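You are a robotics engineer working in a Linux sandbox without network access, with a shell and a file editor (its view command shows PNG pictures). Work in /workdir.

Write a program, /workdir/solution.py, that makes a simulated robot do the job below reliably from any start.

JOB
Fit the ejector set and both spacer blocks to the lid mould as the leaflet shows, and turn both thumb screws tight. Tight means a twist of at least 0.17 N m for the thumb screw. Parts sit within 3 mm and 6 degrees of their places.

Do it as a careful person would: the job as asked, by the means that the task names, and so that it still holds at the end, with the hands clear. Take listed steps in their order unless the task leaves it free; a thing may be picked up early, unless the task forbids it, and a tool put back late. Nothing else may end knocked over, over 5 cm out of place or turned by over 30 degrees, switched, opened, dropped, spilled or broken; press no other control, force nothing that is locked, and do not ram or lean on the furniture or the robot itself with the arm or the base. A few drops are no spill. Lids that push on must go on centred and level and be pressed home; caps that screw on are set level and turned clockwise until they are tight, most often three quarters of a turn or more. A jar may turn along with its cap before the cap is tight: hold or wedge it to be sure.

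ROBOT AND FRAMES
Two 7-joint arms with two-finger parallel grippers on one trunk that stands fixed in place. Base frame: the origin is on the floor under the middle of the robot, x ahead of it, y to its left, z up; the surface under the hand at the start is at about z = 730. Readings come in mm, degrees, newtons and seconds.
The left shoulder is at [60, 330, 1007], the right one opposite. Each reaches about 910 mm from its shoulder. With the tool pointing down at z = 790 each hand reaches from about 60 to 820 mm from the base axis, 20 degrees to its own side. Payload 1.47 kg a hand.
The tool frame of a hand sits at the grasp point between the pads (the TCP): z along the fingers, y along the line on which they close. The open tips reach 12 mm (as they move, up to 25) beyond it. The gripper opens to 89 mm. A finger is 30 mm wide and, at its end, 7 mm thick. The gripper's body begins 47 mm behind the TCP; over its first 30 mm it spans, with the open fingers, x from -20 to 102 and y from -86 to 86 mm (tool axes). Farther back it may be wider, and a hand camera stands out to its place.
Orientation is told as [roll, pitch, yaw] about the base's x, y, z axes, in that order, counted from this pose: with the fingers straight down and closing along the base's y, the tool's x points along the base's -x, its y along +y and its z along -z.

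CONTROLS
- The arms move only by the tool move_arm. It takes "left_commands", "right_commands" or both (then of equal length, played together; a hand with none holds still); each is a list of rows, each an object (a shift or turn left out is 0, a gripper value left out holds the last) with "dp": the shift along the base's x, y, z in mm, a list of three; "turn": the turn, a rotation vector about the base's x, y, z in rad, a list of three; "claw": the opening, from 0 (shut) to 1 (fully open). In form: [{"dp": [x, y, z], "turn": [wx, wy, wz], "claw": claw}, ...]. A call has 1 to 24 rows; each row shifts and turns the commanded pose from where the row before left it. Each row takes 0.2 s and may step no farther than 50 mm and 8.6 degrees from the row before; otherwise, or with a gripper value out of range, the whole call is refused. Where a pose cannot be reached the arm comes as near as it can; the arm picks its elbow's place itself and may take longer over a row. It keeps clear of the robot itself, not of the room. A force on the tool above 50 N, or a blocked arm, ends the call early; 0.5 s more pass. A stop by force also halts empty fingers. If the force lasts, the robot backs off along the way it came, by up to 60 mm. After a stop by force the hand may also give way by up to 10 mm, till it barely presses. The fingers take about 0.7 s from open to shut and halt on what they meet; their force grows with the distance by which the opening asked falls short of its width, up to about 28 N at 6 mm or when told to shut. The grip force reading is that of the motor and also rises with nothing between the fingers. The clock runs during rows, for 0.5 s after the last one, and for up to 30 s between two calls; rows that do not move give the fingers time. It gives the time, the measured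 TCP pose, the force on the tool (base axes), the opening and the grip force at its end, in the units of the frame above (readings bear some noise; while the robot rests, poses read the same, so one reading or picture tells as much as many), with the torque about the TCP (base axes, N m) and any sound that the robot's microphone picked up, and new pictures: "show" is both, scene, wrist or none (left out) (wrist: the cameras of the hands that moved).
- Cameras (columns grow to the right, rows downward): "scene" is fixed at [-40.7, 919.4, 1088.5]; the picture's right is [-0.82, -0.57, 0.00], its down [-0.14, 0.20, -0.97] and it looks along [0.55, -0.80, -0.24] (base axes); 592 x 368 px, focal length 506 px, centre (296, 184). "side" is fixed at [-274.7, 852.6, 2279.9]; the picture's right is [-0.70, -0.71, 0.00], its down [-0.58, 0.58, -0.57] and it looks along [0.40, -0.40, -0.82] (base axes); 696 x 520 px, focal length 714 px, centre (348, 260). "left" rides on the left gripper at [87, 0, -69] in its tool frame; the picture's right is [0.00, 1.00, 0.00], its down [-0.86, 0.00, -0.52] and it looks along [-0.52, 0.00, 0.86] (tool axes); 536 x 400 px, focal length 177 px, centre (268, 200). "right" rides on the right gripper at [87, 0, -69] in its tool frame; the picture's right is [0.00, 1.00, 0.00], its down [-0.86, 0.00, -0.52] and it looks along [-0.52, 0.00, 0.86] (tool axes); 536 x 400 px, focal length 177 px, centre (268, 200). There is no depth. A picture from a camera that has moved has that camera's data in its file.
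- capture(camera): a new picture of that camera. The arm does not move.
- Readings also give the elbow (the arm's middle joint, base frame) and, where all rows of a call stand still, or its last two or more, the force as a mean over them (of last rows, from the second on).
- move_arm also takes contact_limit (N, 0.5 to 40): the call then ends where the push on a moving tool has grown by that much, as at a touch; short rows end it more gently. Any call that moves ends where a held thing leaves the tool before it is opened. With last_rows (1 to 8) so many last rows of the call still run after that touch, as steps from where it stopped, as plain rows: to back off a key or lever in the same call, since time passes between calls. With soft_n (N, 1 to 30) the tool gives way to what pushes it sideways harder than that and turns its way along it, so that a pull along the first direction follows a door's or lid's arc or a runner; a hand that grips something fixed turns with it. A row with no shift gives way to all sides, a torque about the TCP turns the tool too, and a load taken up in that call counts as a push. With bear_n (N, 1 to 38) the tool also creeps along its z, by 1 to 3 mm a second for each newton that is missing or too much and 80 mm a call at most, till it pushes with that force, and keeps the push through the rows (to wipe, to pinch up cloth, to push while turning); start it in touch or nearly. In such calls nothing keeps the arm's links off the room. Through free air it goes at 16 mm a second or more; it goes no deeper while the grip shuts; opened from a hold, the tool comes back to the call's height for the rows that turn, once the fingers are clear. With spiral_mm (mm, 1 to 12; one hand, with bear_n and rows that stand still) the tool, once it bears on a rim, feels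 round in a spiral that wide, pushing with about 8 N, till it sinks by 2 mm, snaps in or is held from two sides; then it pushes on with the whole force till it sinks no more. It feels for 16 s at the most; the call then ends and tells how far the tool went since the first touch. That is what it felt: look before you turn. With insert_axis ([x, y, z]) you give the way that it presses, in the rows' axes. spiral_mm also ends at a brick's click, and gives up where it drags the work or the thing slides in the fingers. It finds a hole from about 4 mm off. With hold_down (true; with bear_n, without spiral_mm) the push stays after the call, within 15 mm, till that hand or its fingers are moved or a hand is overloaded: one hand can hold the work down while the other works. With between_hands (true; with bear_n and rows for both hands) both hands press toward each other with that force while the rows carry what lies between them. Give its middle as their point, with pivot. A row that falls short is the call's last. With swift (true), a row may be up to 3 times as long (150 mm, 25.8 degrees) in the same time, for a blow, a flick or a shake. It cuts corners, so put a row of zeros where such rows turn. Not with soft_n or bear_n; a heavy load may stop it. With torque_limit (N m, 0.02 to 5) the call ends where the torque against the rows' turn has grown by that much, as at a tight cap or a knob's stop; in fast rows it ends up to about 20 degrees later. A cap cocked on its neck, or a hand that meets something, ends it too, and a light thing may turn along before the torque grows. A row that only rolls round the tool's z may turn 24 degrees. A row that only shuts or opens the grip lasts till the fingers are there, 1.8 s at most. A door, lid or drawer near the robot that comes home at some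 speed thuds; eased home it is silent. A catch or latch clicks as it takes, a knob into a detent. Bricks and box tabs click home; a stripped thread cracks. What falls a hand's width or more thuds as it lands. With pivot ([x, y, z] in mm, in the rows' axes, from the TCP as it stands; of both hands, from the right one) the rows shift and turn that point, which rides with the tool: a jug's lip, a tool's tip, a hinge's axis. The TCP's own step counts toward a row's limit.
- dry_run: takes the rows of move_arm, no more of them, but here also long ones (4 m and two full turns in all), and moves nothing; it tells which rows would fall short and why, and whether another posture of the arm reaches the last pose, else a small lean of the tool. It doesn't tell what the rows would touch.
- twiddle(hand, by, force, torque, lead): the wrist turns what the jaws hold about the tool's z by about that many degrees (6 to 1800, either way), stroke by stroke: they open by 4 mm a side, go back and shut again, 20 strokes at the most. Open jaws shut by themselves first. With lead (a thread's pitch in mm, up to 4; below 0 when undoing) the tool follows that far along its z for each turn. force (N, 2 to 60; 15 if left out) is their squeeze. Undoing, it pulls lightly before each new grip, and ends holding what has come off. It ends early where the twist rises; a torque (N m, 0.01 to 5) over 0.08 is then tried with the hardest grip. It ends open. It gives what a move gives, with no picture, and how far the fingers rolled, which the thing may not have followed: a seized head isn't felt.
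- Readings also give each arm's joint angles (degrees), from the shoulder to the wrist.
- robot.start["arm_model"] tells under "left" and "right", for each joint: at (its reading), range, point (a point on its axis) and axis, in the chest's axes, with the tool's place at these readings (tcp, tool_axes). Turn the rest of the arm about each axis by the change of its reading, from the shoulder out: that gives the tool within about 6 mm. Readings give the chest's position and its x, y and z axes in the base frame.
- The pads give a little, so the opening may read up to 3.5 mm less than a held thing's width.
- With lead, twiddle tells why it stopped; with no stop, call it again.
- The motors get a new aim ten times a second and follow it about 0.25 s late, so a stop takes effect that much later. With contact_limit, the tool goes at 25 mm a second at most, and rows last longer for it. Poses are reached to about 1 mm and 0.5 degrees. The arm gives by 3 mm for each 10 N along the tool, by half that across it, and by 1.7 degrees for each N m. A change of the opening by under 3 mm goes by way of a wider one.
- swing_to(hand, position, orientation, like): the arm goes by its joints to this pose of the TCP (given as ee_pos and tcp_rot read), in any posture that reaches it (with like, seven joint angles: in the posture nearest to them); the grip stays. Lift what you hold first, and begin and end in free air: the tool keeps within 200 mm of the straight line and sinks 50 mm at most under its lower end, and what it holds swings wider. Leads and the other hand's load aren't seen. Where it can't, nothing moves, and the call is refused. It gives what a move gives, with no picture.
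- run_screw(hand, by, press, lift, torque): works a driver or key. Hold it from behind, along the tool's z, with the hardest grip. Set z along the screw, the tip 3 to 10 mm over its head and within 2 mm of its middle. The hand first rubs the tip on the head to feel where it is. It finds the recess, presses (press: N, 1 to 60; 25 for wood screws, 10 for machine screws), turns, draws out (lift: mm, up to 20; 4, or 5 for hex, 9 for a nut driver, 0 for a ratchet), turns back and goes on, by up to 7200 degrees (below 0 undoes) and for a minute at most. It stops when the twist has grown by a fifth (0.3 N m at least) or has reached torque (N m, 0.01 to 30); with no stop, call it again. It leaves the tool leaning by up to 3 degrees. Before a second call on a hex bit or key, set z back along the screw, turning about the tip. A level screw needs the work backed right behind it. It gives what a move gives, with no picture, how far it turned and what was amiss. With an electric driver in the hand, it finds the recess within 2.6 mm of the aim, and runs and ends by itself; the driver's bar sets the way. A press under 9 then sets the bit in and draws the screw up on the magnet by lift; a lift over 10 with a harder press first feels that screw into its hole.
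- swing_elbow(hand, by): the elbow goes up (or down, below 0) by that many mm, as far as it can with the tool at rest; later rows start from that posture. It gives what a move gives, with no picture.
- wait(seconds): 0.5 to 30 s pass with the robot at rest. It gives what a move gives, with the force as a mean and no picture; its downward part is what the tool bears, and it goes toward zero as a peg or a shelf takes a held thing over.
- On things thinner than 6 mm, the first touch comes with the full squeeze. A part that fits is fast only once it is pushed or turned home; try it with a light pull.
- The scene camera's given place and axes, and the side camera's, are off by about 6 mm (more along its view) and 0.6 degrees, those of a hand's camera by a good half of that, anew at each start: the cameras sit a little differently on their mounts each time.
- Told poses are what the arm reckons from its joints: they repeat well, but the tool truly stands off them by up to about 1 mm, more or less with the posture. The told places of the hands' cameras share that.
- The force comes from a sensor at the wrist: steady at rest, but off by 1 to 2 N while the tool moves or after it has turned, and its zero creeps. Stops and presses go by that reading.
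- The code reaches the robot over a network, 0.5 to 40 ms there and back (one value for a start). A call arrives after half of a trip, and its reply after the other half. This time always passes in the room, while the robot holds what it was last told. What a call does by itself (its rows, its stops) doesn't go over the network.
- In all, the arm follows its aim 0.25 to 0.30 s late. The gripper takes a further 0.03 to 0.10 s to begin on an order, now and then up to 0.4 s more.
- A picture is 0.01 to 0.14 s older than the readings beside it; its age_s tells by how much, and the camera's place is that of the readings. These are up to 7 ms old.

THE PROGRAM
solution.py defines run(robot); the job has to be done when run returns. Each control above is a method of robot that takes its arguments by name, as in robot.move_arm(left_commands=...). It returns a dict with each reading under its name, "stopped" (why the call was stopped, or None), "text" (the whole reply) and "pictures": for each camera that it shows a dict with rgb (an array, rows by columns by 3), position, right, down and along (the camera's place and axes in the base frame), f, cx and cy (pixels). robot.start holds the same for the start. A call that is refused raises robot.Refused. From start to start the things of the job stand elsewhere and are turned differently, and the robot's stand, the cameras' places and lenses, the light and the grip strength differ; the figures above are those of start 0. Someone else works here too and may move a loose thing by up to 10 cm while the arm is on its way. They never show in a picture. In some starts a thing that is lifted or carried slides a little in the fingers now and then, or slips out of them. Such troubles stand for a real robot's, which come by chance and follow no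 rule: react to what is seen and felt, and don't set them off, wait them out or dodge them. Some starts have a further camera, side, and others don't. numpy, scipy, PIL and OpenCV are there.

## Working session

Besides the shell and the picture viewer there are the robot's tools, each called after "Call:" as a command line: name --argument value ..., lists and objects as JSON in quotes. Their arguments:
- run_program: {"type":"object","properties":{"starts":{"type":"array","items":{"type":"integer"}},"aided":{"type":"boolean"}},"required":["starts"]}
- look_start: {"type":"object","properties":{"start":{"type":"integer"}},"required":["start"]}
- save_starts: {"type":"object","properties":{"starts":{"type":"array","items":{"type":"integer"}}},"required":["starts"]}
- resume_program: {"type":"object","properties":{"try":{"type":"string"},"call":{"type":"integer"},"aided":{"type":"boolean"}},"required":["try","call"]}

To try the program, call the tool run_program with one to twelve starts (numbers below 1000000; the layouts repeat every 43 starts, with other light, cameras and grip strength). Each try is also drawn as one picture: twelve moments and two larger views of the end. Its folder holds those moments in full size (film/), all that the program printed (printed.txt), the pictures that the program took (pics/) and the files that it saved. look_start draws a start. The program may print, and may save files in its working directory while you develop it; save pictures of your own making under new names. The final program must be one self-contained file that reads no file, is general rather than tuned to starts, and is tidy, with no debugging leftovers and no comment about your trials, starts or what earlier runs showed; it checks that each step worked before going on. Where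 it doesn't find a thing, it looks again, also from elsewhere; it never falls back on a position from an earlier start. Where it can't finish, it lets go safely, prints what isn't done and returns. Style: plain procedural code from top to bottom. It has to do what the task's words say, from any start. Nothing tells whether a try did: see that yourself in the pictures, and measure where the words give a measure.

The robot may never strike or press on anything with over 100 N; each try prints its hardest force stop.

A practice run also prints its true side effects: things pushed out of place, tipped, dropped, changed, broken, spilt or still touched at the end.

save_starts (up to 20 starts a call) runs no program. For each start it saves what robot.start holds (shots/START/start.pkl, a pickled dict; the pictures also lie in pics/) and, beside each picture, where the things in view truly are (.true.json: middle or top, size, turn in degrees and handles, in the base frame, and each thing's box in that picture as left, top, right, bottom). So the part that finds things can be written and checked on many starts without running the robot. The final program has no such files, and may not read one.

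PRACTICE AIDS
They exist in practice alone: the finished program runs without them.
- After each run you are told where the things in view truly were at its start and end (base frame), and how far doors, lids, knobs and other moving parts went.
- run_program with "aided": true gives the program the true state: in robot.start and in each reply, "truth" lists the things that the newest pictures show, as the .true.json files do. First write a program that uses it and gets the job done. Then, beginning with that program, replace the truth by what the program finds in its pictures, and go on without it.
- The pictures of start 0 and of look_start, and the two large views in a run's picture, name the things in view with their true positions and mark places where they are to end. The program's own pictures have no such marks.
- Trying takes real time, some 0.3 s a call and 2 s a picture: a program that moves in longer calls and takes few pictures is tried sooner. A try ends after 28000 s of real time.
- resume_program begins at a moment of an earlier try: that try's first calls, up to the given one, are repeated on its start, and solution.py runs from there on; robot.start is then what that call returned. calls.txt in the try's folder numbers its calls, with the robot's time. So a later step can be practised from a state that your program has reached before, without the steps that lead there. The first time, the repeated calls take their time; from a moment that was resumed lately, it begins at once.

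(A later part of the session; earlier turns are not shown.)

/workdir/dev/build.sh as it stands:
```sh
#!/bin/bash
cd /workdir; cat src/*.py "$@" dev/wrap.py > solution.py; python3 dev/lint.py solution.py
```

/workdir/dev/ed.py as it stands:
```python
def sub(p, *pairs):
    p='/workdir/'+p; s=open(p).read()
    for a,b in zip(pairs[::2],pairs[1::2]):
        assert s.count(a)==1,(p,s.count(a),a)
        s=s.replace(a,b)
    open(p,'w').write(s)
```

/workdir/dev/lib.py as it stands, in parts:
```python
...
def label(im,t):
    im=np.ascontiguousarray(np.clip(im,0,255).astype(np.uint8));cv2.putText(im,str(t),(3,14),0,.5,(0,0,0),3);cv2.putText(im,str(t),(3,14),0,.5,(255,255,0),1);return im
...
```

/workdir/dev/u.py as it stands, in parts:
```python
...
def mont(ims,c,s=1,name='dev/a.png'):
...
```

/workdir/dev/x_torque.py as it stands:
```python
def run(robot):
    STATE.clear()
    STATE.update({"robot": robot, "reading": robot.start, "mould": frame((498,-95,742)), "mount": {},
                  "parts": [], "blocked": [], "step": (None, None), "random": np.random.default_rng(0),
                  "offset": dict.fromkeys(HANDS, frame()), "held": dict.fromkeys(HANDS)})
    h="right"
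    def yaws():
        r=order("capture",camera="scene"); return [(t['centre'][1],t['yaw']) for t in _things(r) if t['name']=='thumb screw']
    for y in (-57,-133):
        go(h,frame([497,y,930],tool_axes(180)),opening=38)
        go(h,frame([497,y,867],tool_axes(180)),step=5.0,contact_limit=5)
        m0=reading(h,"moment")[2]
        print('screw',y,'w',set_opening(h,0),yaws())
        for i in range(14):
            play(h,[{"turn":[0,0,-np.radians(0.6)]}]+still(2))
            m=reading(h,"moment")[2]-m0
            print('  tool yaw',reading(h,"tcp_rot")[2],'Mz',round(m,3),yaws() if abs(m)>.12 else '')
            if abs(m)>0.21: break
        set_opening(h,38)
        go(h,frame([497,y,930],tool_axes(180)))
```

Call:
run_program --starts '[378502,643082,631804,681592,746976,19330,465483,450734,933199,59722,322978,189540]' --aided false

```text
start 378502: the program ran to its end; ended at 1205 s after 547 calls; force stops 0; side effects: none; picture: runs/021_start378502/film.png
truly, at the start (base frame, mm): pin plate middle [548.0, 275.0, 756.0], turned -90.0 degrees; back plate middle [548.0, -265.0, 756.0], turned -90.0 degrees; guide pillar middle [343.0, -187.0, 777.0], turned -90.0 degrees; spring sleeve middle [385.0, -49.0, 752.0], turned -74.0 degrees; spacer block middle [402.0, 156.0, 766.0], turned -4.0 degrees; guide pillar middle [343.0, -237.0, 777.0], turned -90.0 degrees; spring sleeve middle [600.0, -34.0, 752.0], turned -172.0 degrees; spacer block middle [411.0, -142.0, 766.0], turned 180.0 degrees; ejector pin middle [343.0, 344.0, 778.0], turned -90.0 degrees; ejector pin middle [343.0, 298.0, 778.0], turned -90.0 degrees; ejector pin middle [343.0, 252.0, 778.0], turned -90.0 degrees; ejector pin middle [343.0, 206.0,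 778.0], turned -90.0 degrees; thumb screw middle [343.0, -289.0, 768.0], turned -90.0 degrees; thumb screw middle [343.0, -343.0, 768.0], turned -90.0 degrees; lid mould middle [498.0, 5.0, 774.0], turned -90.0 degrees; mould kit board middle [458.0, 5.0, 748.0], turned -90.0 degrees
truly, at the end (base frame, mm): pin plate middle [498.0, 5.0, 819.0], turned -89.0 degrees; back plate middle [497.0, 5.0, 829.0], turned -89.0 degrees; guide pillar middle [497.0, 83.0, 807.0], turned -98.0 degrees; spring sleeve middle [498.0, -72.0, 804.0], turned -69.0 degrees; spacer block middle [436.0, 5.0, 818.0], turned -90.0 degrees; guide pillar middle [498.0, -73.0, 807.0], turned -90.0 degrees; spring sleeve middle [497.0, 83.0, 804.0], turned -173.0 degrees; spacer block middle [560.0, 6.0, 818.0], turned -90.0 degrees; ejector pin middle [471.0, 53.0, 788.0], turned -90.0 degrees; ejector pin middle [473.0, -43.0, 788.0], turned -87.0 degrees; ejector pin middle [523.0, 53.0, 788.0], turned -87.0 degrees; ejector pin middle [524.0, -43.0, 788.0], turned -74.0 degrees; thumb screw middle [497.0, 43.0, 838.0], turned -135.0 degrees; thumb screw middle [498.0, -33.0, 838.0], turned 64.0 degrees
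the thumb screw left the fingers; trying again

start 643082: the program ran to its end; ended at 1110 s after 492 calls; force stops 0; side effects: none; picture: runs/021_start643082/film.png
truly, at the start (base frame, mm): pin plate middle [648.0, 225.0, 756.0], turned -90.0 degrees; back plate middle [648.0, -315.0, 756.0], turned -90.0 degrees; guide pillar middle [443.0, -237.0, 777.0], turned -90.0 degrees; spring sleeve middle [376.0, -244.0, 740.0], turned -21.0 degrees; spacer block middle [526.0, 191.0, 766.0], turned -114.0 degrees; guide pillar middle [443.0, -287.0, 777.0], turned -90.0 degrees; spring sleeve middle [372.0, -168.0, 740.0], turned 143.0 degrees; spacer block middle [533.0, -297.0, 766.0], turned -83.0 degrees; ejector pin middle [443.0, 294.0, 778.0], turned -90.0 degrees; ejector pin middle [443.0, 248.0, 778.0], turned -90.0 degrees; ejector pin middle [443.0, 202.0, 778.0], turned -90.0 degrees; ejector pin middle [443.0, 156.0, 778.0], turned -90.0 degrees; thumb screw middle [443.0, -339.0, 768.0], turned -90.0 degrees; thumb screw middle [443.0, -393.0, 768.0], turned -90.0 degrees; lid mould middle [598.0, -45.0, 774.0], turned -90.0 degrees; mould kit board middle [558.0, -45.0, 748.0], turned -90.0 degrees
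truly, at the end (base frame, mm): pin plate middle [598.0, -44.0, 819.0], turned -89.0 degrees; back plate middle [597.0, -44.0, 829.0], turned -89.0 degrees; guide pillar middle [597.0, 34.0, 807.0], turned -96.0 degrees; spring sleeve middle [598.0, -123.0, 804.0], turned -20.0 degrees; spacer block middle [660.0, -45.0, 818.0], turned -90.0 degrees; guide pillar middle [598.0, -123.0, 807.0], turned -90.0 degrees; spring sleeve middle [598.0, 34.0, 804.0], turned 78.0 degrees; spacer block middle [536.0, -45.0, 818.0], turned -90.0 degrees; ejector pin middle [571.0, 3.0, 788.0], turned -105.0 degrees; ejector pin middle [573.0, -93.0, 788.0], turned -86.0 degrees; ejector pin middle [623.0, 4.0, 788.0], turned -83.0 degrees; ejector pin middle [625.0, -92.0, 788.0], turned -105.0 degrees; thumb screw middle [597.0, -6.0, 838.0], turned -56.0 degrees; thumb screw middle [598.0, -82.0, 838.0], turned 60.0 degrees; reject base with a missing corner middle [270.0, 660.0, 861.0], turned 98.0 degrees; ribbed case lid middle [120.0, 690.0, 864.0], turned -7.0 degrees

start 631804: the program ran to its end; ended at 1130 s after 543 calls; force stops 0; side effects: none; picture: runs/021_start631804/film.png
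truly, at the start (base frame, mm): pin plate middle [548.0, 375.0, 756.0], turned -90.0 degrees; back plate middle [548.0, -165.0, 756.0], turned -90.0 degrees; guide pillar middle [343.0, -87.0, 777.0], turned -90.0 degrees; spring sleeve middle [313.0, 9.0, 752.0], turned 31.0 degrees; spacer block middle [392.0, 510.0, 766.0], turned -167.0 degrees; guide pillar middle [343.0, -137.0, 777.0], turned -90.0 degrees; spring sleeve middle [313.0, 71.0, 752.0], turned 15.0 degrees; spacer block middle [306.0, -214.0, 766.0], turned 90.0 degrees; ejector pin middle [343.0, 444.0, 778.0], turned -90.0 degrees; ejector pin middle [343.0, 398.0, 778.0], turned -90.0 degrees; ejector pin middle [343.0, 352.0, 778.0], turned -90.0 degrees; ejector pin middle [343.0, 306.0, 778.0], turned -90.0 degrees; thumb screw middle [343.0, -189.0, 768.0], turned -90.0 degrees; thumb screw middle [343.0, -243.0, 768.0], turned -90.0 degrees; lid mould middle [498.0, 105.0, 774.0], turned -90.0 degrees; mould kit board middle [458.0, 105.0, 748.0], turned -90.0 degrees
truly, at the end (base frame, mm): pin plate middle [498.0, 104.0, 819.0], turned -90.0 degrees; back plate middle [498.0, 104.0, 829.0], turned -90.0 degrees; guide pillar middle [498.0, 183.0, 807.0], turned -87.0 degrees; spring sleeve middle [498.0, 27.0, 804.0], turned 24.0 degrees; spacer block middle [437.0, 105.0, 818.0], turned 90.0 degrees; guide pillar middle [498.0, 27.0, 807.0], turned -91.0 degrees; spring sleeve middle [498.0, 183.0, 804.0], turned 16.0 degrees; spacer block middle [560.0, 105.0, 818.0], turned 90.0 degrees; ejector pin middle [472.0, 153.0, 788.0], turned -93.0 degrees; ejector pin middle [472.0, 57.0, 788.0], turned -95.0 degrees; ejector pin middle [524.0, 153.0, 788.0], turned -74.0 degrees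; ejector pin middle [524.0, 57.0, 788.0], turned -86.0 degrees; thumb screw middle [498.0, 142.0, 838.0], turned 73.0 degrees; thumb screw middle [498.0, 66.0, 838.0], turned 69.0 degrees; reject base with a missing corner middle [170.0, 810.0, 861.0], turned 98.0 degrees

start 681592: the program ran to its end; ended at 1066 s after 489 calls; force stops 0; side effects: none; picture: runs/021_start681592/film.png
truly, at the start (base frame, mm): pin plate middle [498.0, 375.0, 756.0], turned -90.0 degrees; back plate middle [498.0, -165.0, 756.0], turned -90.0 degrees; guide pillar middle [293.0, -87.0, 777.0], turned -90.0 degrees; spring sleeve middle [297.0, 110.0, 752.0], turned -179.0 degrees; spacer block middle [330.0, 342.0, 766.0], turned -85.0 degrees; guide pillar middle [293.0, -137.0, 777.0], turned -90.0 degrees; spring sleeve middle [310.0, -5.0, 752.0], turned -127.0 degrees; spacer block middle [416.0, -127.0, 766.0], turned 77.0 degrees; ejector pin middle [293.0, 444.0, 778.0], turned -90.0 degrees; ejector pin middle [293.0, 398.0, 778.0], turned -90.0 degrees; ejector pin middle [293.0, 352.0, 778.0], turned -90.0 degrees; ejector pin middle [293.0, 306.0, 778.0], turned -90.0 degrees; thumb screw middle [293.0, -189.0, 768.0], turned -90.0 degrees; thumb screw middle [293.0, -243.0, 768.0], turned -90.0 degrees; lid mould middle [448.0, 105.0, 774.0], turned -90.0 degrees; mould kit board middle [408.0, 105.0, 748.0], turned -90.0 degrees
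truly, at the end (base frame, mm): pin plate middle [448.0, 106.0, 819.0], turned -90.0 degrees; back plate middle [448.0, 106.0, 829.0], turned -90.0 degrees; guide pillar middle [448.0, 183.0, 807.0], turned -93.0 degrees; spring sleeve middle [448.0, 183.0, 804.0], turned -175.0 degrees; spacer block middle [386.0, 105.0, 818.0], turned -90.0 degrees; guide pillar middle [448.0, 27.0, 807.0], turned -95.0 degrees; spring sleeve middle [448.0, 28.0, 804.0], turned -132.0 degrees; spacer block middle [510.0, 106.0, 818.0], turned 90.0 degrees; ejector pin middle [422.0, 153.0, 788.0], turned -88.0 degrees; ejector pin middle [422.0, 57.0, 788.0], turned -76.0 degrees; ejector pin middle [474.0, 154.0, 788.0], turned -75.0 degrees; ejector pin middle [473.0, 58.0, 788.0], turned -94.0 degrees; thumb screw middle [448.0, 144.0, 838.0], turned 71.0 degrees; thumb screw middle [448.0, 68.0, 838.0], turned 58.0 degrees; reject base with a missing corner middle [120.0, 810.0, 861.0], turned 98.0 degrees

start 746976: the program ran to its end; ended at 1087 s after 496 calls; force stops 0; side effects: none; picture: runs/021_start746976/film.png
truly, at the start (base frame, mm): pin plate middle [598.0, 375.0, 756.0], turned -90.0 degrees; back plate middle [598.0, -165.0, 756.0], turned -90.0 degrees; guide pillar middle [393.0, -87.0, 777.0], turned -90.0 degrees; spring sleeve middle [467.0, -138.0, 752.0], turned -177.0 degrees; spacer block middle [479.0, 440.0, 766.0], turned -67.0 degrees; guide pillar middle [393.0, -137.0, 777.0], turned -90.0 degrees; spring sleeve middle [411.0, 239.0, 752.0], turned 132.0 degrees; spacer block middle [412.0, -322.0, 766.0], turned -160.0 degrees; ejector pin middle [393.0, 444.0, 778.0], turned -90.0 degrees; ejector pin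 middle [393.0, 398.0, 778.0], turned -90.0 degrees; ejector pin middle [393.0, 352.0, 778.0], turned -90.0 degrees; ejector pin middle [393.0, 306.0, 778.0], turned -90.0 degrees; thumb screw middle [393.0, -189.0, 768.0], turned -90.0 degrees; thumb screw middle [393.0, -243.0, 768.0], turned -90.0 degrees; lid mould middle [548.0, 105.0, 774.0], turned -90.0 degrees; mould kit board middle [508.0, 105.0, 748.0], turned -90.0 degrees
truly, at the end (base frame, mm): pin plate middle [548.0, 105.0, 819.0], turned -91.0 degrees; back plate middle [548.0, 105.0, 829.0], turned -91.0 degrees; guide pillar middle [549.0, 183.0, 807.0], turned -89.0 degrees; spring sleeve middle [548.0, 27.0, 804.0], turned -175.0 degrees; spacer block middle [610.0, 105.0, 818.0], turned -90.0 degrees; guide pillar middle [547.0, 27.0, 807.0], turned -89.0 degrees; spring sleeve middle [549.0, 183.0, 804.0], turned 130.0 degrees; spacer block middle [486.0, 106.0, 818.0], turned -90.0 degrees; ejector pin middle [523.0, 153.0, 788.0], turned -91.0 degrees; ejector pin middle [522.0, 57.0, 788.0], turned -89.0 degrees; ejector pin middle [575.0, 153.0, 788.0], turned -106.0 degrees; ejector pin middle [574.0, 57.0, 788.0], turned -92.0 degrees; thumb screw middle [549.0, 143.0, 838.0], turned 62.0 degrees; thumb screw middle [547.0, 67.0, 838.0], turned 61.0 degrees; reject base with a missing corner middle [220.0, 810.0, 861.0], turned 98.0 degrees

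start 19330: the program ran to its end; ended at 1077 s after 492 calls; force stops 0; side effects: none; picture: runs/021_start19330/film.png
truly, at the start (base frame, mm): pin plate middle [598.0, 375.0, 756.0], turned -90.0 degrees; back plate middle [598.0, -165.0, 756.0], turned -90.0 degrees; guide pillar middle [393.0, -87.0, 777.0], turned -90.0 degrees; spring sleeve middle [467.0, -138.0, 752.0], turned -177.0 degrees; spacer block middle [479.0, 440.0, 766.0], turned -67.0 degrees; guide pillar middle [393.0, -137.0, 777.0], turned -90.0 degrees; spring sleeve middle [411.0, 239.0, 752.0], turned 132.0 degrees; spacer block middle [412.0, -322.0, 766.0], turned -160.0 degrees; ejector pin middle [393.0, 444.0, 778.0], turned -90.0 degrees; ejector pin middle [393.0, 398.0, 778.0], turned -90.0 degrees; ejector pin middle [393.0, 352.0, 778.0], turned -90.0 degrees; ejector pin middle [393.0, 306.0, 778.0], turned -90.0 degrees; thumb screw middle [393.0, -189.0, 768.0], turned -90.0 degrees; thumb screw middle [393.0, -243.0, 768.0], turned -90.0 degrees; lid mould middle [548.0, 105.0, 774.0], turned -90.0 degrees; mould kit board middle [508.0, 105.0, 748.0], turned -90.0 degrees
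truly, at the end (base frame, mm): pin plate middle [548.0, 107.0, 819.0], turned -91.0 degrees; back plate middle [547.0, 106.0, 829.0], turned -91.0 degrees; guide pillar middle [549.0, 184.0, 807.0], turned -91.0 degrees; spring sleeve middle [547.0, 28.0, 804.0], turned -175.0 degrees; spacer block middle [610.0, 105.0, 818.0], turned -90.0 degrees; guide pillar middle [547.0, 28.0, 807.0], turned -91.0 degrees; spring sleeve middle [548.0, 184.0, 804.0], turned 128.0 degrees; spacer block middle [486.0, 106.0, 818.0], turned -90.0 degrees; ejector pin middle [522.0, 154.0, 788.0], turned -92.0 degrees; ejector pin middle [522.0, 58.0, 788.0], turned -91.0 degrees; ejector pin middle [575.0, 154.0, 788.0], turned -105.0 degrees; ejector pin middle [574.0, 58.0, 788.0], turned -92.0 degrees; thumb screw middle [549.0, 145.0, 838.0], turned 64.0 degrees; thumb screw middle [547.0, 69.0, 838.0], turned 62.0 degrees; reject base with a missing corner middle [220.0, 810.0, 861.0], turned 98.0 degrees

start 465483: the program ran to its end; ended at 1195 s after 554 calls; force stops 0; side effects: none; picture: runs/021_start465483/film.png
truly, at the start (base frame, mm): pin plate middle [548.0, 275.0, 756.0], turned -90.0 degrees; back plate middle [548.0, -265.0, 756.0], turned -90.0 degrees; guide pillar middle [343.0, -187.0, 777.0], turned -90.0 degrees; spring sleeve middle [411.0, 252.0, 752.0], turned -127.0 degrees; spacer block middle [480.0, 270.0, 766.0], turned -86.0 degrees; guide pillar middle [343.0, -237.0, 777.0], turned -90.0 degrees; spring sleeve middle [296.0, -37.0, 752.0], turned -172.0 degrees; spacer block middle [471.0, -236.0, 766.0], turned -89.0 degrees; ejector pin middle [343.0, 344.0, 778.0], turned -90.0 degrees; ejector pin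 middle [343.0, 298.0, 778.0], turned -90.0 degrees; ejector pin middle [343.0, 252.0, 778.0], turned -90.0 degrees; ejector pin middle [343.0, 206.0, 778.0], turned -90.0 degrees; thumb screw middle [343.0, -289.0, 768.0], turned -90.0 degrees; thumb screw middle [343.0, -343.0, 768.0], turned -90.0 degrees; lid mould middle [498.0, 5.0, 774.0], turned -90.0 degrees; mould kit board middle [458.0, 5.0, 748.0], turned -90.0 degrees
truly, at the end (base frame, mm): pin plate middle [498.0, 5.0, 819.0], turned -90.0 degrees; back plate middle [498.0, 5.0, 829.0], turned -90.0 degrees; guide pillar middle [498.0, 83.0, 807.0], turned -92.0 degrees; spring sleeve middle [499.0, 83.0, 804.0], turned -129.0 degrees; spacer block middle [436.0, 5.0, 818.0], turned -90.0 degrees; guide pillar middle [498.0, -73.0, 807.0], turned -90.0 degrees; spring sleeve middle [498.0, -73.0, 804.0], turned -179.0 degrees; spacer block middle [560.0, 5.0, 818.0], turned -90.0 degrees; ejector pin middle [471.0, 53.0, 788.0], turned -62.0 degrees; ejector pin middle [472.0, -43.0, 788.0], turned -50.0 degrees; ejector pin middle [523.0, 53.0, 788.0], turned -89.0 degrees; ejector pin middle [523.0, -43.0, 788.0], turned -89.0 degrees; thumb screw middle [497.0, 43.0, 838.0], turned 63.0 degrees; thumb screw middle [498.0, -33.0, 838.0], turned 59.0 degrees; reject base with a missing corner middle [170.0, 710.0, 861.0], turned 98.0 degrees
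the spacer block left the fingers; trying again
the spacer block left the fingers; trying again

start 450734: the program ran to its end; ended at 1053 s after 507 calls; force stops 0; side effects: none; picture: runs/021_start450734/film.png
truly, at the start (base frame, mm): pin plate middle [548.0, 275.0, 756.0], turned -90.0 degrees; back plate middle [548.0, -265.0, 756.0], turned -90.0 degrees; guide pillar middle [343.0, -187.0, 777.0], turned -90.0 degrees; spring sleeve middle [411.0, 252.0, 752.0], turned -127.0 degrees; spacer block middle [480.0, 270.0, 766.0], turned -86.0 degrees; guide pillar middle [343.0, -237.0, 777.0], turned -90.0 degrees; spring sleeve middle [296.0, -37.0, 752.0], turned -172.0 degrees; spacer block middle [471.0, -236.0, 766.0], turned -89.0 degrees; ejector pin middle [343.0, 344.0, 778.0], turned -90.0 degrees; ejector pin middle [343.0, 298.0, 778.0], turned -90.0 degrees; ejector pin middle [343.0, 252.0, 778.0], turned -90.0 degrees; ejector pin middle [343.0, 206.0, 778.0], turned -90.0 degrees; thumb screw middle [343.0, -289.0, 768.0], turned -90.0 degrees; thumb screw middle [343.0, -343.0, 768.0], turned -90.0 degrees; lid mould middle [498.0, 5.0, 774.0], turned -90.0 degrees; mould kit board middle [458.0, 5.0, 748.0], turned -90.0 degrees
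truly, at the end (base frame, mm): pin plate middle [497.0, 5.0, 819.0], turned -90.0 degrees; back plate middle [498.0, 5.0, 829.0], turned -90.0 degrees; guide pillar middle [498.0, 83.0, 807.0], turned -95.0 degrees; spring sleeve middle [498.0, 83.0, 804.0], turned -131.0 degrees; spacer block middle [436.0, 6.0, 818.0], turned -90.0 degrees; guide pillar middle [498.0, -73.0, 807.0], turned -83.0 degrees; spring sleeve middle [498.0, -73.0, 804.0], turned -167.0 degrees; spacer block middle [560.0, 5.0, 818.0], turned -90.0 degrees; ejector pin middle [471.0, 53.0, 788.0], turned -83.0 degrees; ejector pin middle [471.0, -43.0, 788.0], turned -96.0 degrees; ejector pin middle [523.0, 53.0, 788.0], turned -105.0 degrees; ejector pin middle [523.0, -43.0, 788.0], turned -92.0 degrees; thumb screw middle [497.0, 43.0, 838.0], turned 63.0 degrees; thumb screw middle [497.0, -33.0, 838.0], turned 46.0 degrees; reject base with a missing corner middle [170.0, 710.0, 861.0], turned 98.0 degrees

start 933199: the program ran to its end; ended at 1387 s after 626 calls; force stops 0; side effects: none; picture: runs/021_start933199/film.png
truly, at the start (base frame, mm): pin plate middle [598.0, 225.0, 756.0], turned -90.0 degrees; back plate middle [598.0, -315.0, 756.0], turned -90.0 degrees; guide pillar middle [393.0, -237.0, 777.0], turned -90.0 degrees; spring sleeve middle [326.0, 12.0, 740.0], turned 28.0 degrees; spacer block middle [481.0, 279.0, 766.0], turned -105.0 degrees; guide pillar middle [393.0, -287.0, 777.0], turned -90.0 degrees; spring sleeve middle [313.0, 176.0, 740.0], turned 127.0 degrees; spacer block middle [386.0, -128.0, 766.0], turned 123.0 degrees; ejector pin middle [393.0, 294.0, 778.0], turned -90.0 degrees; ejector pin middle [393.0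, 248.0, 778.0], turned -90.0 degrees; ejector pin middle [393.0, 202.0, 778.0], turned -90.0 degrees; ejector pin middle [393.0, 156.0, 778.0], turned -90.0 degrees; thumb screw middle [393.0, -339.0, 768.0], turned -90.0 degrees; thumb screw middle [393.0, -393.0, 768.0], turned -90.0 degrees; lid mould middle [548.0, -45.0, 774.0], turned -90.0 degrees; mould kit board middle [508.0, -45.0, 748.0], turned -90.0 degrees
truly, at the end (base frame, mm): pin plate middle [548.0, -44.0, 819.0], turned -91.0 degrees; back plate middle [548.0, -43.0, 829.0], turned -91.0 degrees; guide pillar middle [549.0, 34.0, 807.0], turned -136.0 degrees; spring sleeve middle [549.0, 33.0, 804.0], turned 37.0 degrees; spacer block middle [486.0, -45.0, 818.0], turned -90.0 degrees; guide pillar middle [547.0, -122.0, 807.0], turned -88.0 degrees; spring sleeve middle [547.0, -123.0, 804.0], turned 43.0 degrees; spacer block middle [610.0, -45.0, 818.0], turned 90.0 degrees; ejector pin middle [523.0, 4.0, 788.0], turned -76.0 degrees; ejector pin middle [521.0, -92.0, 788.0], turned -104.0 degrees; ejector pin middle [575.0, 3.0, 788.0], turned -77.0 degrees; ejector pin middle [573.0, -93.0, 788.0], turned -106.0 degrees; thumb screw middle [549.0, -6.0, 838.0], turned -86.0 degrees; thumb screw middle [547.0, -82.0, 838.0], turned 59.0 degrees
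the guide pillar does not go on; trying again
the guide pillar left the fingers; trying again

start 59722: the program ran to its end; ended at 1039 s after 483 calls; force stops 0; side effects: none; picture: runs/021_start59722/film.png
truly, at the start (base frame, mm): pin plate middle [548.0, 275.0, 756.0], turned -90.0 degrees; back plate middle [548.0, -265.0, 756.0], turned -90.0 degrees; guide pillar middle [343.0, -187.0, 777.0], turned -90.0 degrees; spring sleeve middle [338.0, -108.0, 752.0], turned -152.0 degrees; spacer block middle [438.0, 275.0, 766.0], turned -92.0 degrees; guide pillar middle [343.0, -237.0, 777.0], turned -90.0 degrees; spring sleeve middle [319.0, 130.0, 752.0], turned -76.0 degrees; spacer block middle [383.0, -157.0, 766.0], turned -88.0 degrees; ejector pin middle [343.0, 344.0, 778.0], turned -90.0 degrees; ejector pin middle [343.0, 298.0, 778.0], turned -90.0 degrees; ejector pin middle [343.0, 252.0, 778.0], turned -90.0 degrees; ejector pin middle [343.0, 206.0, 778.0], turned -90.0 degrees; thumb screw middle [343.0, -289.0, 768.0], turned -90.0 degrees; thumb screw middle [343.0, -343.0, 768.0], turned -90.0 degrees; lid mould middle [498.0, 5.0, 774.0], turned -90.0 degrees; mould kit board middle [458.0, 5.0, 748.0], turned -90.0 degrees
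truly, at the end (base frame, mm): pin plate middle [498.0, 5.0, 819.0], turned -91.0 degrees; back plate middle [498.0, 5.0, 829.0], turned -91.0 degrees; guide pillar middle [498.0, 83.0, 807.0], turned -90.0 degrees; spring sleeve middle [498.0, -73.0, 804.0], turned -158.0 degrees; spacer block middle [436.0, 5.0, 818.0], turned -90.0 degrees; guide pillar middle [497.0, -73.0, 807.0], turned -90.0 degrees; spring sleeve middle [499.0, 83.0, 804.0], turned -68.0 degrees; spacer block middle [560.0, 5.0, 818.0], turned -90.0 degrees; ejector pin middle [473.0, 53.0, 788.0], turned -89.0 degrees; ejector pin middle [524.0, 53.0, 788.0], turned -89.0 degrees; ejector pin middle [523.0, -43.0, 788.0], turned -84.0 degrees; thumb screw middle [499.0, 43.0, 838.0], turned 64.0 degrees; thumb screw middle [497.0, -33.0, 838.0], turned 63.0 degrees; reject base with a missing corner middle [170.0, 710.0, 861.0], turned 98.0 degrees

start 322978: the program ran to its end; ended at 1076 s after 489 calls; force stops 0; side effects: none; picture: runs/021_start322978/film.png
truly, at the start (base frame, mm): pin plate middle [548.0, 375.0, 756.0], turned -90.0 degrees; back plate middle [548.0, -165.0, 756.0], turned -90.0 degrees; guide pillar middle [343.0, -87.0, 777.0], turned -90.0 degrees; spring sleeve middle [313.0, 9.0, 752.0], turned 31.0 degrees; spacer block middle [392.0, 510.0, 766.0], turned -167.0 degrees; guide pillar middle [343.0, -137.0, 777.0], turned -90.0 degrees; spring sleeve middle [313.0, 71.0, 752.0], turned 16.0 degrees; spacer block middle [306.0, -214.0, 766.0], turned 90.0 degrees; ejector pin middle [343.0, 444.0, 778.0], turned -90.0 degrees; ejector pin middle [343.0, 398.0, 778.0], turned -90.0 degrees; ejector pin middle [343.0,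 352.0, 778.0], turned -90.0 degrees; ejector pin middle [343.0, 306.0, 778.0], turned -90.0 degrees; thumb screw middle [343.0, -189.0, 768.0], turned -90.0 degrees; thumb screw middle [343.0, -243.0, 768.0], turned -90.0 degrees; lid mould middle [498.0, 105.0, 774.0], turned -90.0 degrees; mould kit board middle [458.0, 105.0, 748.0], turned -90.0 degrees
truly, at the end (base frame, mm): pin plate middle [498.0, 104.0, 819.0], turned -89.0 degrees; back plate middle [498.0, 104.0, 829.0], turned -89.0 degrees; guide pillar middle [497.0, 183.0, 807.0], turned -87.0 degrees; spring sleeve middle [498.0, 27.0, 804.0], turned 29.0 degrees; spacer block middle [436.0, 105.0, 818.0], turned 90.0 degrees; guide pillar middle [498.0, 27.0, 807.0], turned -95.0 degrees; spring sleeve middle [497.0, 183.0, 804.0], turned 19.0 degrees; spacer block middle [560.0, 106.0, 818.0], turned 90.0 degrees; ejector pin middle [471.0, 153.0, 788.0], turned -93.0 degrees; ejector pin middle [472.0, 57.0, 788.0], turned -87.0 degrees; ejector pin middle [523.0, 153.0, 788.0], turned -76.0 degrees; ejector pin middle [524.0, 57.0, 788.0], turned -83.0 degrees; thumb screw middle [497.0, 142.0, 838.0], turned 75.0 degrees; thumb screw middle [498.0, 66.0, 838.0], turned 69.0 degrees; reject base with a missing corner middle [170.0, 810.0, 861.0], turned 98.0 degrees

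start 189540: the program ran to its end; ended at 1101 s after 492 calls; force stops 0; side effects: none; picture: runs/021_start189540/film.png
truly, at the start (base frame, mm): pin plate middle [548.0, 175.0, 756.0], turned -90.0 degrees; back plate middle [548.0, -365.0, 756.0], turned -90.0 degrees; guide pillar middle [343.0, -287.0, 777.0], turned -90.0 degrees; spring sleeve middle [324.0, -245.0, 752.0], turned 83.0 degrees; spacer block middle [435.0, 317.0, 766.0], turned -10.0 degrees; guide pillar middle [343.0, -337.0, 777.0], turned -90.0 degrees; spring sleeve middle [594.0, 50.0, 752.0], turned -82.0 degrees; spacer block middle [458.0, -386.0, 766.0], turned 107.0 degrees; ejector pin middle [343.0, 244.0, 778.0], turned -90.0 degrees; ejector pin middle [343.0, 198.0, 778.0], turned -90.0 degrees; ejector pin middle [343.0, 152.0, 778.0], turned -90.0 degrees; ejector pin middle [343.0, 106.0, 778.0], turned -90.0 degrees; thumb screw middle [343.0, -389.0, 768.0], turned -90.0 degrees; thumb screw middle [343.0, -443.0, 768.0], turned -90.0 degrees; lid mould middle [498.0, -95.0, 774.0], turned -90.0 degrees; mould kit board middle [458.0, -95.0, 748.0], turned -90.0 degrees
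truly, at the end (base frame, mm): pin plate middle [497.0, -95.0, 819.0], turned -90.0 degrees; back plate middle [497.0, -95.0, 829.0], turned -90.0 degrees; guide pillar middle [497.0, -17.0, 807.0], turned -88.0 degrees; spring sleeve middle [498.0, -173.0, 804.0], turned 85.0 degrees; spacer block middle [436.0, -95.0, 818.0], turned -90.0 degrees; guide pillar middle [498.0, -173.0, 807.0], turned -88.0 degrees; spring sleeve middle [498.0, -17.0, 804.0], turned -87.0 degrees; spacer block middle [560.0, -95.0, 818.0], turned 90.0 degrees; ejector pin middle [472.0, -47.0, 788.0], turned -87.0 degrees; ejector pin middle [472.0, -143.0, 788.0], turned -90.0 degrees; ejector pin middle [523.0, -47.0, 788.0], turned -72.0 degrees; ejector pin middle [524.0, -142.0, 788.0], turned -92.0 degrees; thumb screw middle [497.0, -57.0, 838.0], turned 63.0 degrees; thumb screw middle [497.0, -133.0, 838.0], turned 56.0 degrees; reject base with a missing corner middle [170.0, 610.0, 861.0], turned 98.0 degrees; ribbed case lid middle [20.0, 640.0, 864.0], turned -7.0 degrees
```

```bash
cd /workdir; ls runs/021_start59722 runs/021_start59722/film; ls runs/021_start59722/pics | grep png | tr '\n' ' ' | cut -c1-1500; echo; ls runs/021_start933199/pics | grep png | sed -n 36,62p | tr '\n' ' '; ls runs/021_start59722/pics | grep -v png | tail -3; cat dev/u.py | head -20
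```

```text
runs/021_start59722:
calls.txt
film
film.png
pics
printed.txt
solution.py

runs/021_start59722/film:
00_0s.png
01_26s.png
02_51s.png
03_87s.png
04_132s.png
05_211s.png
06_277s.png
07_345s.png
08_427s.png
09_589s.png
10_787s.png
11_1039s.png
000_left.png 000_right.png 000_scene.png 000_side.png 002_left.png 005_right.png 009_left.png 011_left.png 013_left.png 016_left.png 019_left.png 021_left.png 024_left.png 026_left.png 032_right.png 034_right.png 037_right.png 039_right.png 042_right.png 045_right.png 047_right.png 050_right.png 054_right.png 056_right.png 059_right.png 061_right.png 069_left.png 071_left.png 074_left.png 076_left.png 080_left.png 084_left.png 089_left.png 095_right.png 100_right.png 104_right.png 110_left.png 115_left.png 119_left.png 125_right.png 129_right.png 134_right.png 141_right.png 151_right.png 159_right.png 165_right.png 174_right.png 185_right.png 195_left.png 204_left.png 212_left.png 220_right.png 228_right.png 237_right.png 244_left.png 254_left.png 263_left.png 268_left.png 278_left.png 293_left.png 299_left.png 307_left.png 321_left.png 326_left.png 335_left.png 351_left.png 356_left.png 366_left.png 382_left.png 389_right.png 398_right.png 411_right.png 416_right.png 426_right.png 444_right.png 450_right.png 459_right.png 477_right.png 483_right.png 491_right.png 501_right.png 509_left.png 518_left.png 528_left.png 

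105_right.png 111_left.png 116_left.png 120_left.png 126_left.png 131_left.png 135_left.png 143_right.png 153_right.png 208_right.png 213_right.png 221_right.png 223_right.png 225_right.png 230_right.png 234_right.png 238_right.png 245_right.png 254_right.png 257_right.png 259_right.png 263_right.png 268_right.png 272_right.png 279_right.png 289_right.png 301_right.png 509_left.json
518_left.json
528_left.json
import pickle,cv2,numpy as np,glob
from scipy.spatial.transform import Rotation as Ro
from scipy.optimize import least_squares
from scipy import ndimage as ndi
np.set_printoptions(suppress=True,linewidth=200,precision=2)
def mont(ims,c,s=1,name='dev/a.png'):
    ims=[cv2.resize(np.ascontiguousarray(i),None,fx=s,fy=s,interpolation=cv2.INTER_CUBIC) for i in ims]
    ims=[np.clip(i,0,255).astype(np.uint8) for i in ims]
    ims=[np.dstack([i]*3) if i.ndim==2 else i for i in ims]
    H=max(i.shape[0] for i in ims);W=max(i.shape[1] for i in ims)
    ims=[np.pad(i,((0,H-i.shape[0]+2),(0,W-i.shape[1]+2),(0,0))) for i in ims]
    while len(ims)%c: ims.append(ims[0]*0)
    cv2.imwrite('/workdir/'+name,np.vstack([np.hstack(ims[i:i+c]) for i in range(0,len(ims),c)])[:,:,::-1])
```

View /workdir/runs/021_start59722/film.png

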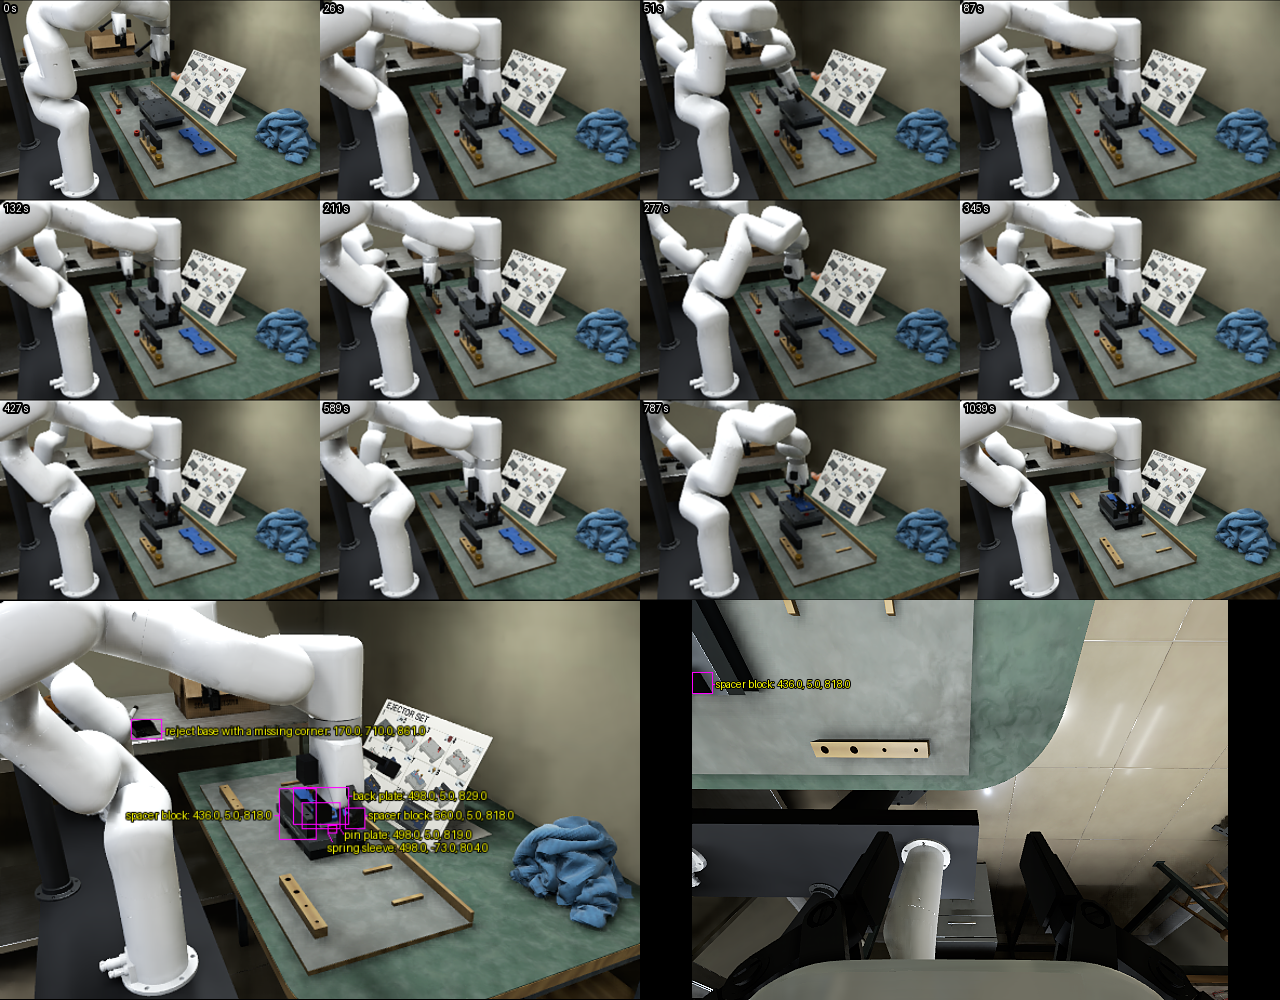

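```bash
cd /workdir && python3 - <<'E'
exec(open('/workdir/dev/lib.py').read())
def im(r,n,crop=None):
    a=cv2.imread(f'runs/021_start{r}/pics/{n}.png')[:,:,::-1].astype('f');a=255*(a/255)**.65
    if crop: a=cv2.resize(a[crop[0]:crop[1],crop[2]:crop[3]],(536,400),interpolation=cv2.INTER_CUBIC)
    return label(a,f'{r} {n}')
c=(90,330,107,429)
mont([im(59722,'382_left',c),im(933199,'143_right',c),im(933199,'153_right',c),im(933199,'208_right',c),im(933199,'213_right',c),im(933199,'230_right',c)],3,.8)
E
```

```text
(no output)
```

View /workdir/dev/a.png

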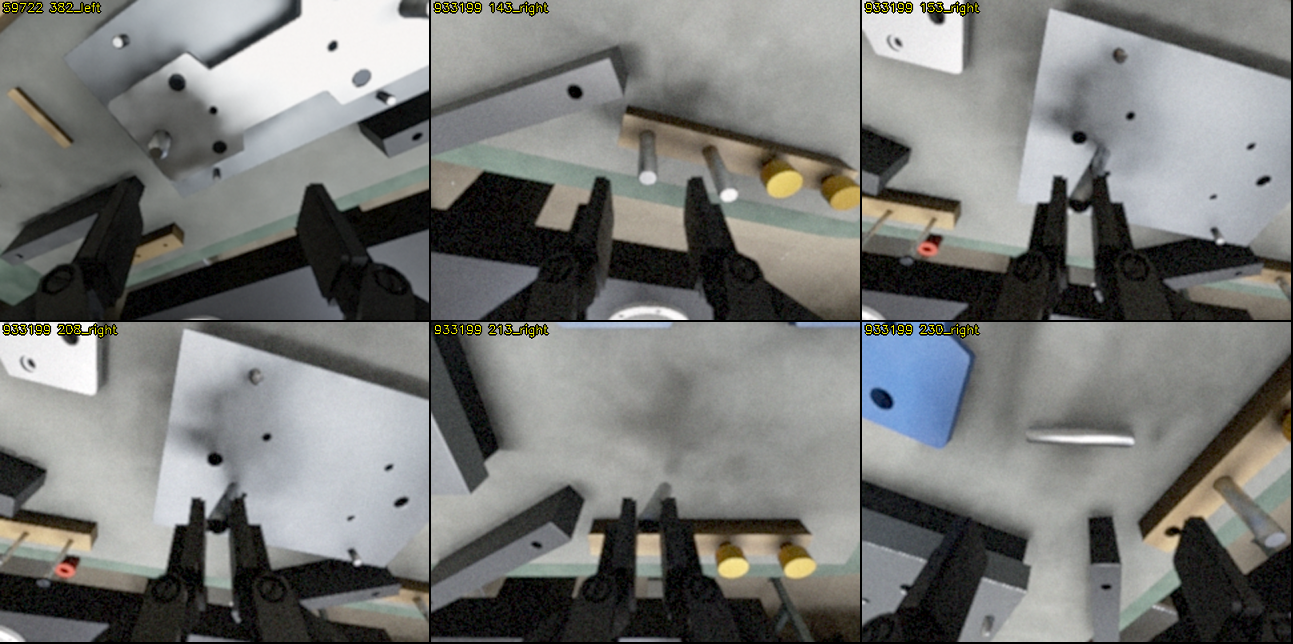

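```bash
cd /workdir && python3 - <<'E'
exec(open('/workdir/dev/ed.py').read())
s=open('dev/x_torque.py').read()
s=s.replace('for y in (-57,-133):','T={1205:((497,43),(498,-33)),1387:((549,-6),(547,-82)),1110:((597,-6),(598,-82))}\n    for x,y in T[min(T,key=lambda t:abs(t-robot.start["time_s"]))]:').replace('[497,y,','[x,y,').replace("yaws() if abs(m)>.12 else ''","yaws() if abs(m)>.19 else ''").replace('abs(m)>0.21','abs(m)>0.19')
open('dev/x_torque.py','w').write(s)
E
dev/build.sh dev/x_torque.py; for s in 378502 933199 643082; do tail -1 runs/021_start$s/calls.txt; done
```

```text
547 1205.1 s move_arm
626 1386.8 s move_arm
492 1109.7 s move_arm
```

Call:
resume_program --try "021_start378502" --call 547 --aided true

```text
start 378502: the program ran to its end; ended at 1234 s after 23 calls; force stops 0; side effects: none; picture: runs/022_start378502/film.png
truly, at the start (base frame, mm): pin plate middle [548.0, 275.0, 756.0], turned -90.0 degrees; back plate middle [548.0, -265.0, 756.0], turned -90.0 degrees; guide pillar middle [343.0, -187.0, 777.0], turned -90.0 degrees; spring sleeve middle [385.0, -49.0, 752.0], turned -74.0 degrees; spacer block middle [402.0, 156.0, 766.0], turned -4.0 degrees; guide pillar middle [343.0, -237.0, 777.0], turned -90.0 degrees; spring sleeve middle [600.0, -34.0, 752.0], turned -172.0 degrees; spacer block middle [411.0, -142.0, 766.0], turned 180.0 degrees; ejector pin middle [343.0, 344.0, 778.0], turned -90.0 degrees; ejector pin middle [343.0, 298.0, 778.0], turned -90.0 degrees; ejector pin middle [343.0, 252.0, 778.0], turned -90.0 degrees; ejector pin middle [343.0, 206.0, 778.0], turned -90.0 degrees; thumb screw middle [343.0, -289.0, 768.0], turned -90.0 degrees; thumb screw middle [343.0, -343.0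, 768.0], turned -90.0 degrees; lid mould middle [498.0, 5.0, 774.0], turned -90.0 degrees; mould kit board middle [458.0, 5.0, 748.0], turned -90.0 degrees
truly, at the end (base frame, mm): pin plate middle [498.0, 5.0, 819.0], turned -91.0 degrees; back plate middle [497.0, 5.0, 829.0], turned -91.0 degrees; guide pillar middle [498.0, 83.0, 807.0], turned -98.0 degrees; spring sleeve middle [498.0, -72.0, 804.0], turned -69.0 degrees; spacer block middle [436.0, 5.0, 818.0], turned -90.0 degrees; guide pillar middle [497.0, -73.0, 807.0], turned -90.0 degrees; spring sleeve middle [498.0, 83.0, 804.0], turned -173.0 degrees; spacer block middle [560.0, 6.0, 818.0], turned -90.0 degrees; ejector pin middle [473.0, 53.0, 788.0], turned -92.0 degrees; ejector pin middle [471.0, -43.0, 788.0], turned -89.0 degrees; ejector pin middle [525.0, 53.0, 788.0], turned -89.0 degrees; ejector pin middle [523.0, -43.0, 788.0], turned -76.0 degrees; thumb screw middle [498.0, 43.0, 838.0], turned -138.0 degrees; thumb screw middle [497.0, -33.0, 838.0], turned 61.0 degrees; lid mould middle [498.0, 5.0, 774.0], turned -90.0 degrees; mould kit board middle [458.0, 5.0, 748.0], turned -90.0 degrees
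screw 43 w 24.0 [(43.0, -135.0), (-33.0, 64.0)]
  tool yaw 179.7 Mz 0.14 
  tool yaw 179.0 Mz 0.13 
  tool yaw 178.7 Mz 0.19 
  tool yaw 177.9 Mz 0.19 
  tool yaw 177.2 Mz 0.19 
  tool yaw 176.5 Mz 0.22 [(43.0, -138.0), (-33.0, 62.0)]
screw -33 w 24.9 [(43.0, -138.0), (-33.0, 62.0)]
  tool yaw -179.9 Mz 0.12 
  tool yaw 179.3 Mz 0.19 
  tool yaw 179.0 Mz 0.21 [(43.0, -138.0), (-33.0, 61.0)]
```

Call:
resume_program --try "021_start933199" --call 626 --aided true

```text
start 933199: the program ran to its end; ended at 1423 s after 28 calls; force stops 0; side effects: none; picture: runs/023_start933199/film.png
truly, at the start (base frame, mm): pin plate middle [598.0, 225.0, 756.0], turned -90.0 degrees; back plate middle [598.0, -315.0, 756.0], turned -90.0 degrees; guide pillar middle [393.0, -237.0, 777.0], turned -90.0 degrees; spring sleeve middle [326.0, 12.0, 740.0], turned 28.0 degrees; spacer block middle [481.0, 279.0, 766.0], turned -105.0 degrees; guide pillar middle [393.0, -287.0, 777.0], turned -90.0 degrees; spring sleeve middle [313.0, 176.0, 740.0], turned 127.0 degrees; spacer block middle [386.0, -128.0, 766.0], turned 123.0 degrees; ejector pin middle [393.0, 294.0, 778.0], turned -90.0 degrees; ejector pin middle [393.0, 248.0, 778.0], turned -90.0 degrees; ejector pin middle [393.0, 202.0, 778.0], turned -90.0 degrees; ejector pin middle [393.0, 156.0, 778.0], turned -90.0 degrees; thumb screw middle [393.0, -339.0, 768.0], turned -90.0 degrees; thumb screw middle [393.0, -393.0, 768.0], turned -90.0 degrees; lid mould middle [548.0, -45.0, 774.0], turned -90.0 degrees; mould kit board middle [508.0, -45.0, 748.0], turned -90.0 degrees
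truly, at the end (base frame, mm): pin plate middle [548.0, -43.0, 819.0], turned -91.0 degrees; back plate middle [548.0, -43.0, 829.0], turned -91.0 degrees; guide pillar middle [549.0, 34.0, 807.0], turned -136.0 degrees; spring sleeve middle [549.0, 34.0, 804.0], turned 37.0 degrees; spacer block middle [486.0, -45.0, 818.0], turned -90.0 degrees; guide pillar middle [547.0, -122.0, 807.0], turned -87.0 degrees; spring sleeve middle [547.0, -123.0, 804.0], turned 43.0 degrees; spacer block middle [610.0, -45.0, 818.0], turned 90.0 degrees; ejector pin middle [523.0, 4.0, 788.0], turned -76.0 degrees; ejector pin middle [521.0, -92.0, 788.0], turned -105.0 degrees; ejector pin middle [575.0, 3.0, 788.0], turned -76.0 degrees; ejector pin middle [573.0, -93.0, 788.0], turned -107.0 degrees; thumb screw middle [549.0, -5.0, 838.0], turned -88.0 degrees; thumb screw middle [547.0, -81.0, 838.0], turned 58.0 degrees; lid mould middle [548.0, -45.0, 774.0], turned -90.0 degrees; mould kit board middle [508.0, -45.0, 748.0], turned -90.0 degrees
screw -6 w 24.8 [(-6.0, -86.0), (-82.0, 59.0)]
  tool yaw 179.7 Mz 0.18 
  tool yaw 178.8 Mz 0.14 
  tool yaw 178.5 Mz 0.1 
  tool yaw 177.7 Mz 0.13 
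  tool yaw 177.4 Mz 0.09 
  tool yaw 176.6 Mz 0.13 
  tool yaw 176.1 Mz 0.15 
  tool yaw 175.3 Mz 0.16 
  tool yaw 175.0 Mz 0.13 
  tool yaw 174.1 Mz 0.09 
  tool yaw 173.8 Mz 0.09 
  tool yaw 173.0 Mz 0.11 
  tool yaw 172.5 Mz 0.1 
  tool yaw 171.9 Mz 0.07 
screw -82 w 24.8 [(-5.0, -88.0), (-81.0, 58.0)]
  tool yaw -179.8 Mz 0.23 [(-5.0, -88.0), (-81.0, 58.0)]
```

Call:
resume_program --try "021_start643082" --call 492 --aided true

```text
start 643082: the program ran to its end; ended at 1149 s after 30 calls; force stops 0; side effects: none; picture: runs/024_start643082/film.png
truly, at the start (base frame, mm): pin plate middle [648.0, 225.0, 756.0], turned -90.0 degrees; back plate middle [648.0, -315.0, 756.0], turned -90.0 degrees; guide pillar middle [443.0, -237.0, 777.0], turned -90.0 degrees; spring sleeve middle [376.0, -244.0, 740.0], turned -21.0 degrees; spacer block middle [526.0, 191.0, 766.0], turned -114.0 degrees; guide pillar middle [443.0, -287.0, 777.0], turned -90.0 degrees; spring sleeve middle [372.0, -168.0, 740.0], turned 143.0 degrees; spacer block middle [533.0, -297.0, 766.0], turned -83.0 degrees; ejector pin middle [443.0, 294.0, 778.0], turned -90.0 degrees; ejector pin middle [443.0, 248.0, 778.0], turned -90.0 degrees; ejector pin middle [443.0, 202.0, 778.0], turned -90.0 degrees; ejector pin middle [443.0, 156.0, 778.0], turned -90.0 degrees; thumb screw middle [443.0, -339.0, 768.0], turned -90.0 degrees; thumb screw middle [443.0, -393.0, 768.0], turned -90.0 degrees; lid mould middle [598.0, -45.0, 774.0], turned -90.0 degrees; mould kit board middle [558.0, -45.0, 748.0], turned -90.0 degrees
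truly, at the end (base frame, mm): pin plate middle [598.0, -44.0, 819.0], turned -91.0 degrees; back plate middle [597.0, -44.0, 829.0], turned -91.0 degrees; guide pillar middle [598.0, 33.0, 807.0], turned -97.0 degrees; spring sleeve middle [598.0, -123.0, 804.0], turned -21.0 degrees; spacer block middle [660.0, -45.0, 818.0], turned -90.0 degrees; guide pillar middle [597.0, -122.0, 807.0], turned -90.0 degrees; spring sleeve middle [598.0, 34.0, 804.0], turned 78.0 degrees; spacer block middle [536.0, -45.0, 818.0], turned -90.0 degrees; ejector pin middle [573.0, 4.0, 788.0], turned -107.0 degrees; ejector pin middle [571.0, -92.0, 788.0], turned -88.0 degrees; ejector pin middle [625.0, 3.0, 788.0], turned -84.0 degrees; ejector pin middle [623.0, -93.0, 788.0], turned -107.0 degrees; thumb screw middle [598.0, -6.0, 838.0], turned -64.0 degrees; thumb screw middle [597.0, -82.0, 838.0], turned 58.0 degrees; lid mould middle [598.0, -45.0, 774.0], turned -90.0 degrees; mould kit board middle [558.0, -45.0, 748.0], turned -90.0 degrees
screw -6 w 24.7 [(-5.0, -56.0), (-81.0, 60.0)]
  tool yaw 179.8 Mz 0.08 
  tool yaw 179.0 Mz 0.12 
  tool yaw 178.6 Mz 0.08 
  tool yaw 177.7 Mz 0.13 
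  tool yaw 177.3 Mz 0.1 
  tool yaw 176.9 Mz 0.13 
  tool yaw 176.0 Mz 0.11 
  tool yaw 175.7 Mz 0.11 
  tool yaw 174.8 Mz 0.13 
  tool yaw 174.5 Mz 0.11 
  tool yaw 173.7 Mz 0.11 
  tool yaw 173.3 Mz 0.12 
  tool yaw 172.5 Mz 0.16 
  tool yaw 172.1 Mz 0.17 
screw -82 w 24.7 [(-6.0, -63.0), (-82.0, 59.0)]
  tool yaw 179.6 Mz 0.15 
  tool yaw 178.9 Mz 0.19 
  tool yaw 178.6 Mz 0.25 [(-6.0, -64.0), (-82.0, 58.0)]
```

```bash
cd /workdir && cp /tmp/final_v1.py solution.py && md5sum solution.py runs/021_start59722/solution.py
```

```text
5b19c5001a787c9c21b490ec8ad546bf  solution.py
5b19c5001a787c9c21b490ec8ad546bf  runs/021_start59722/solution.py
```

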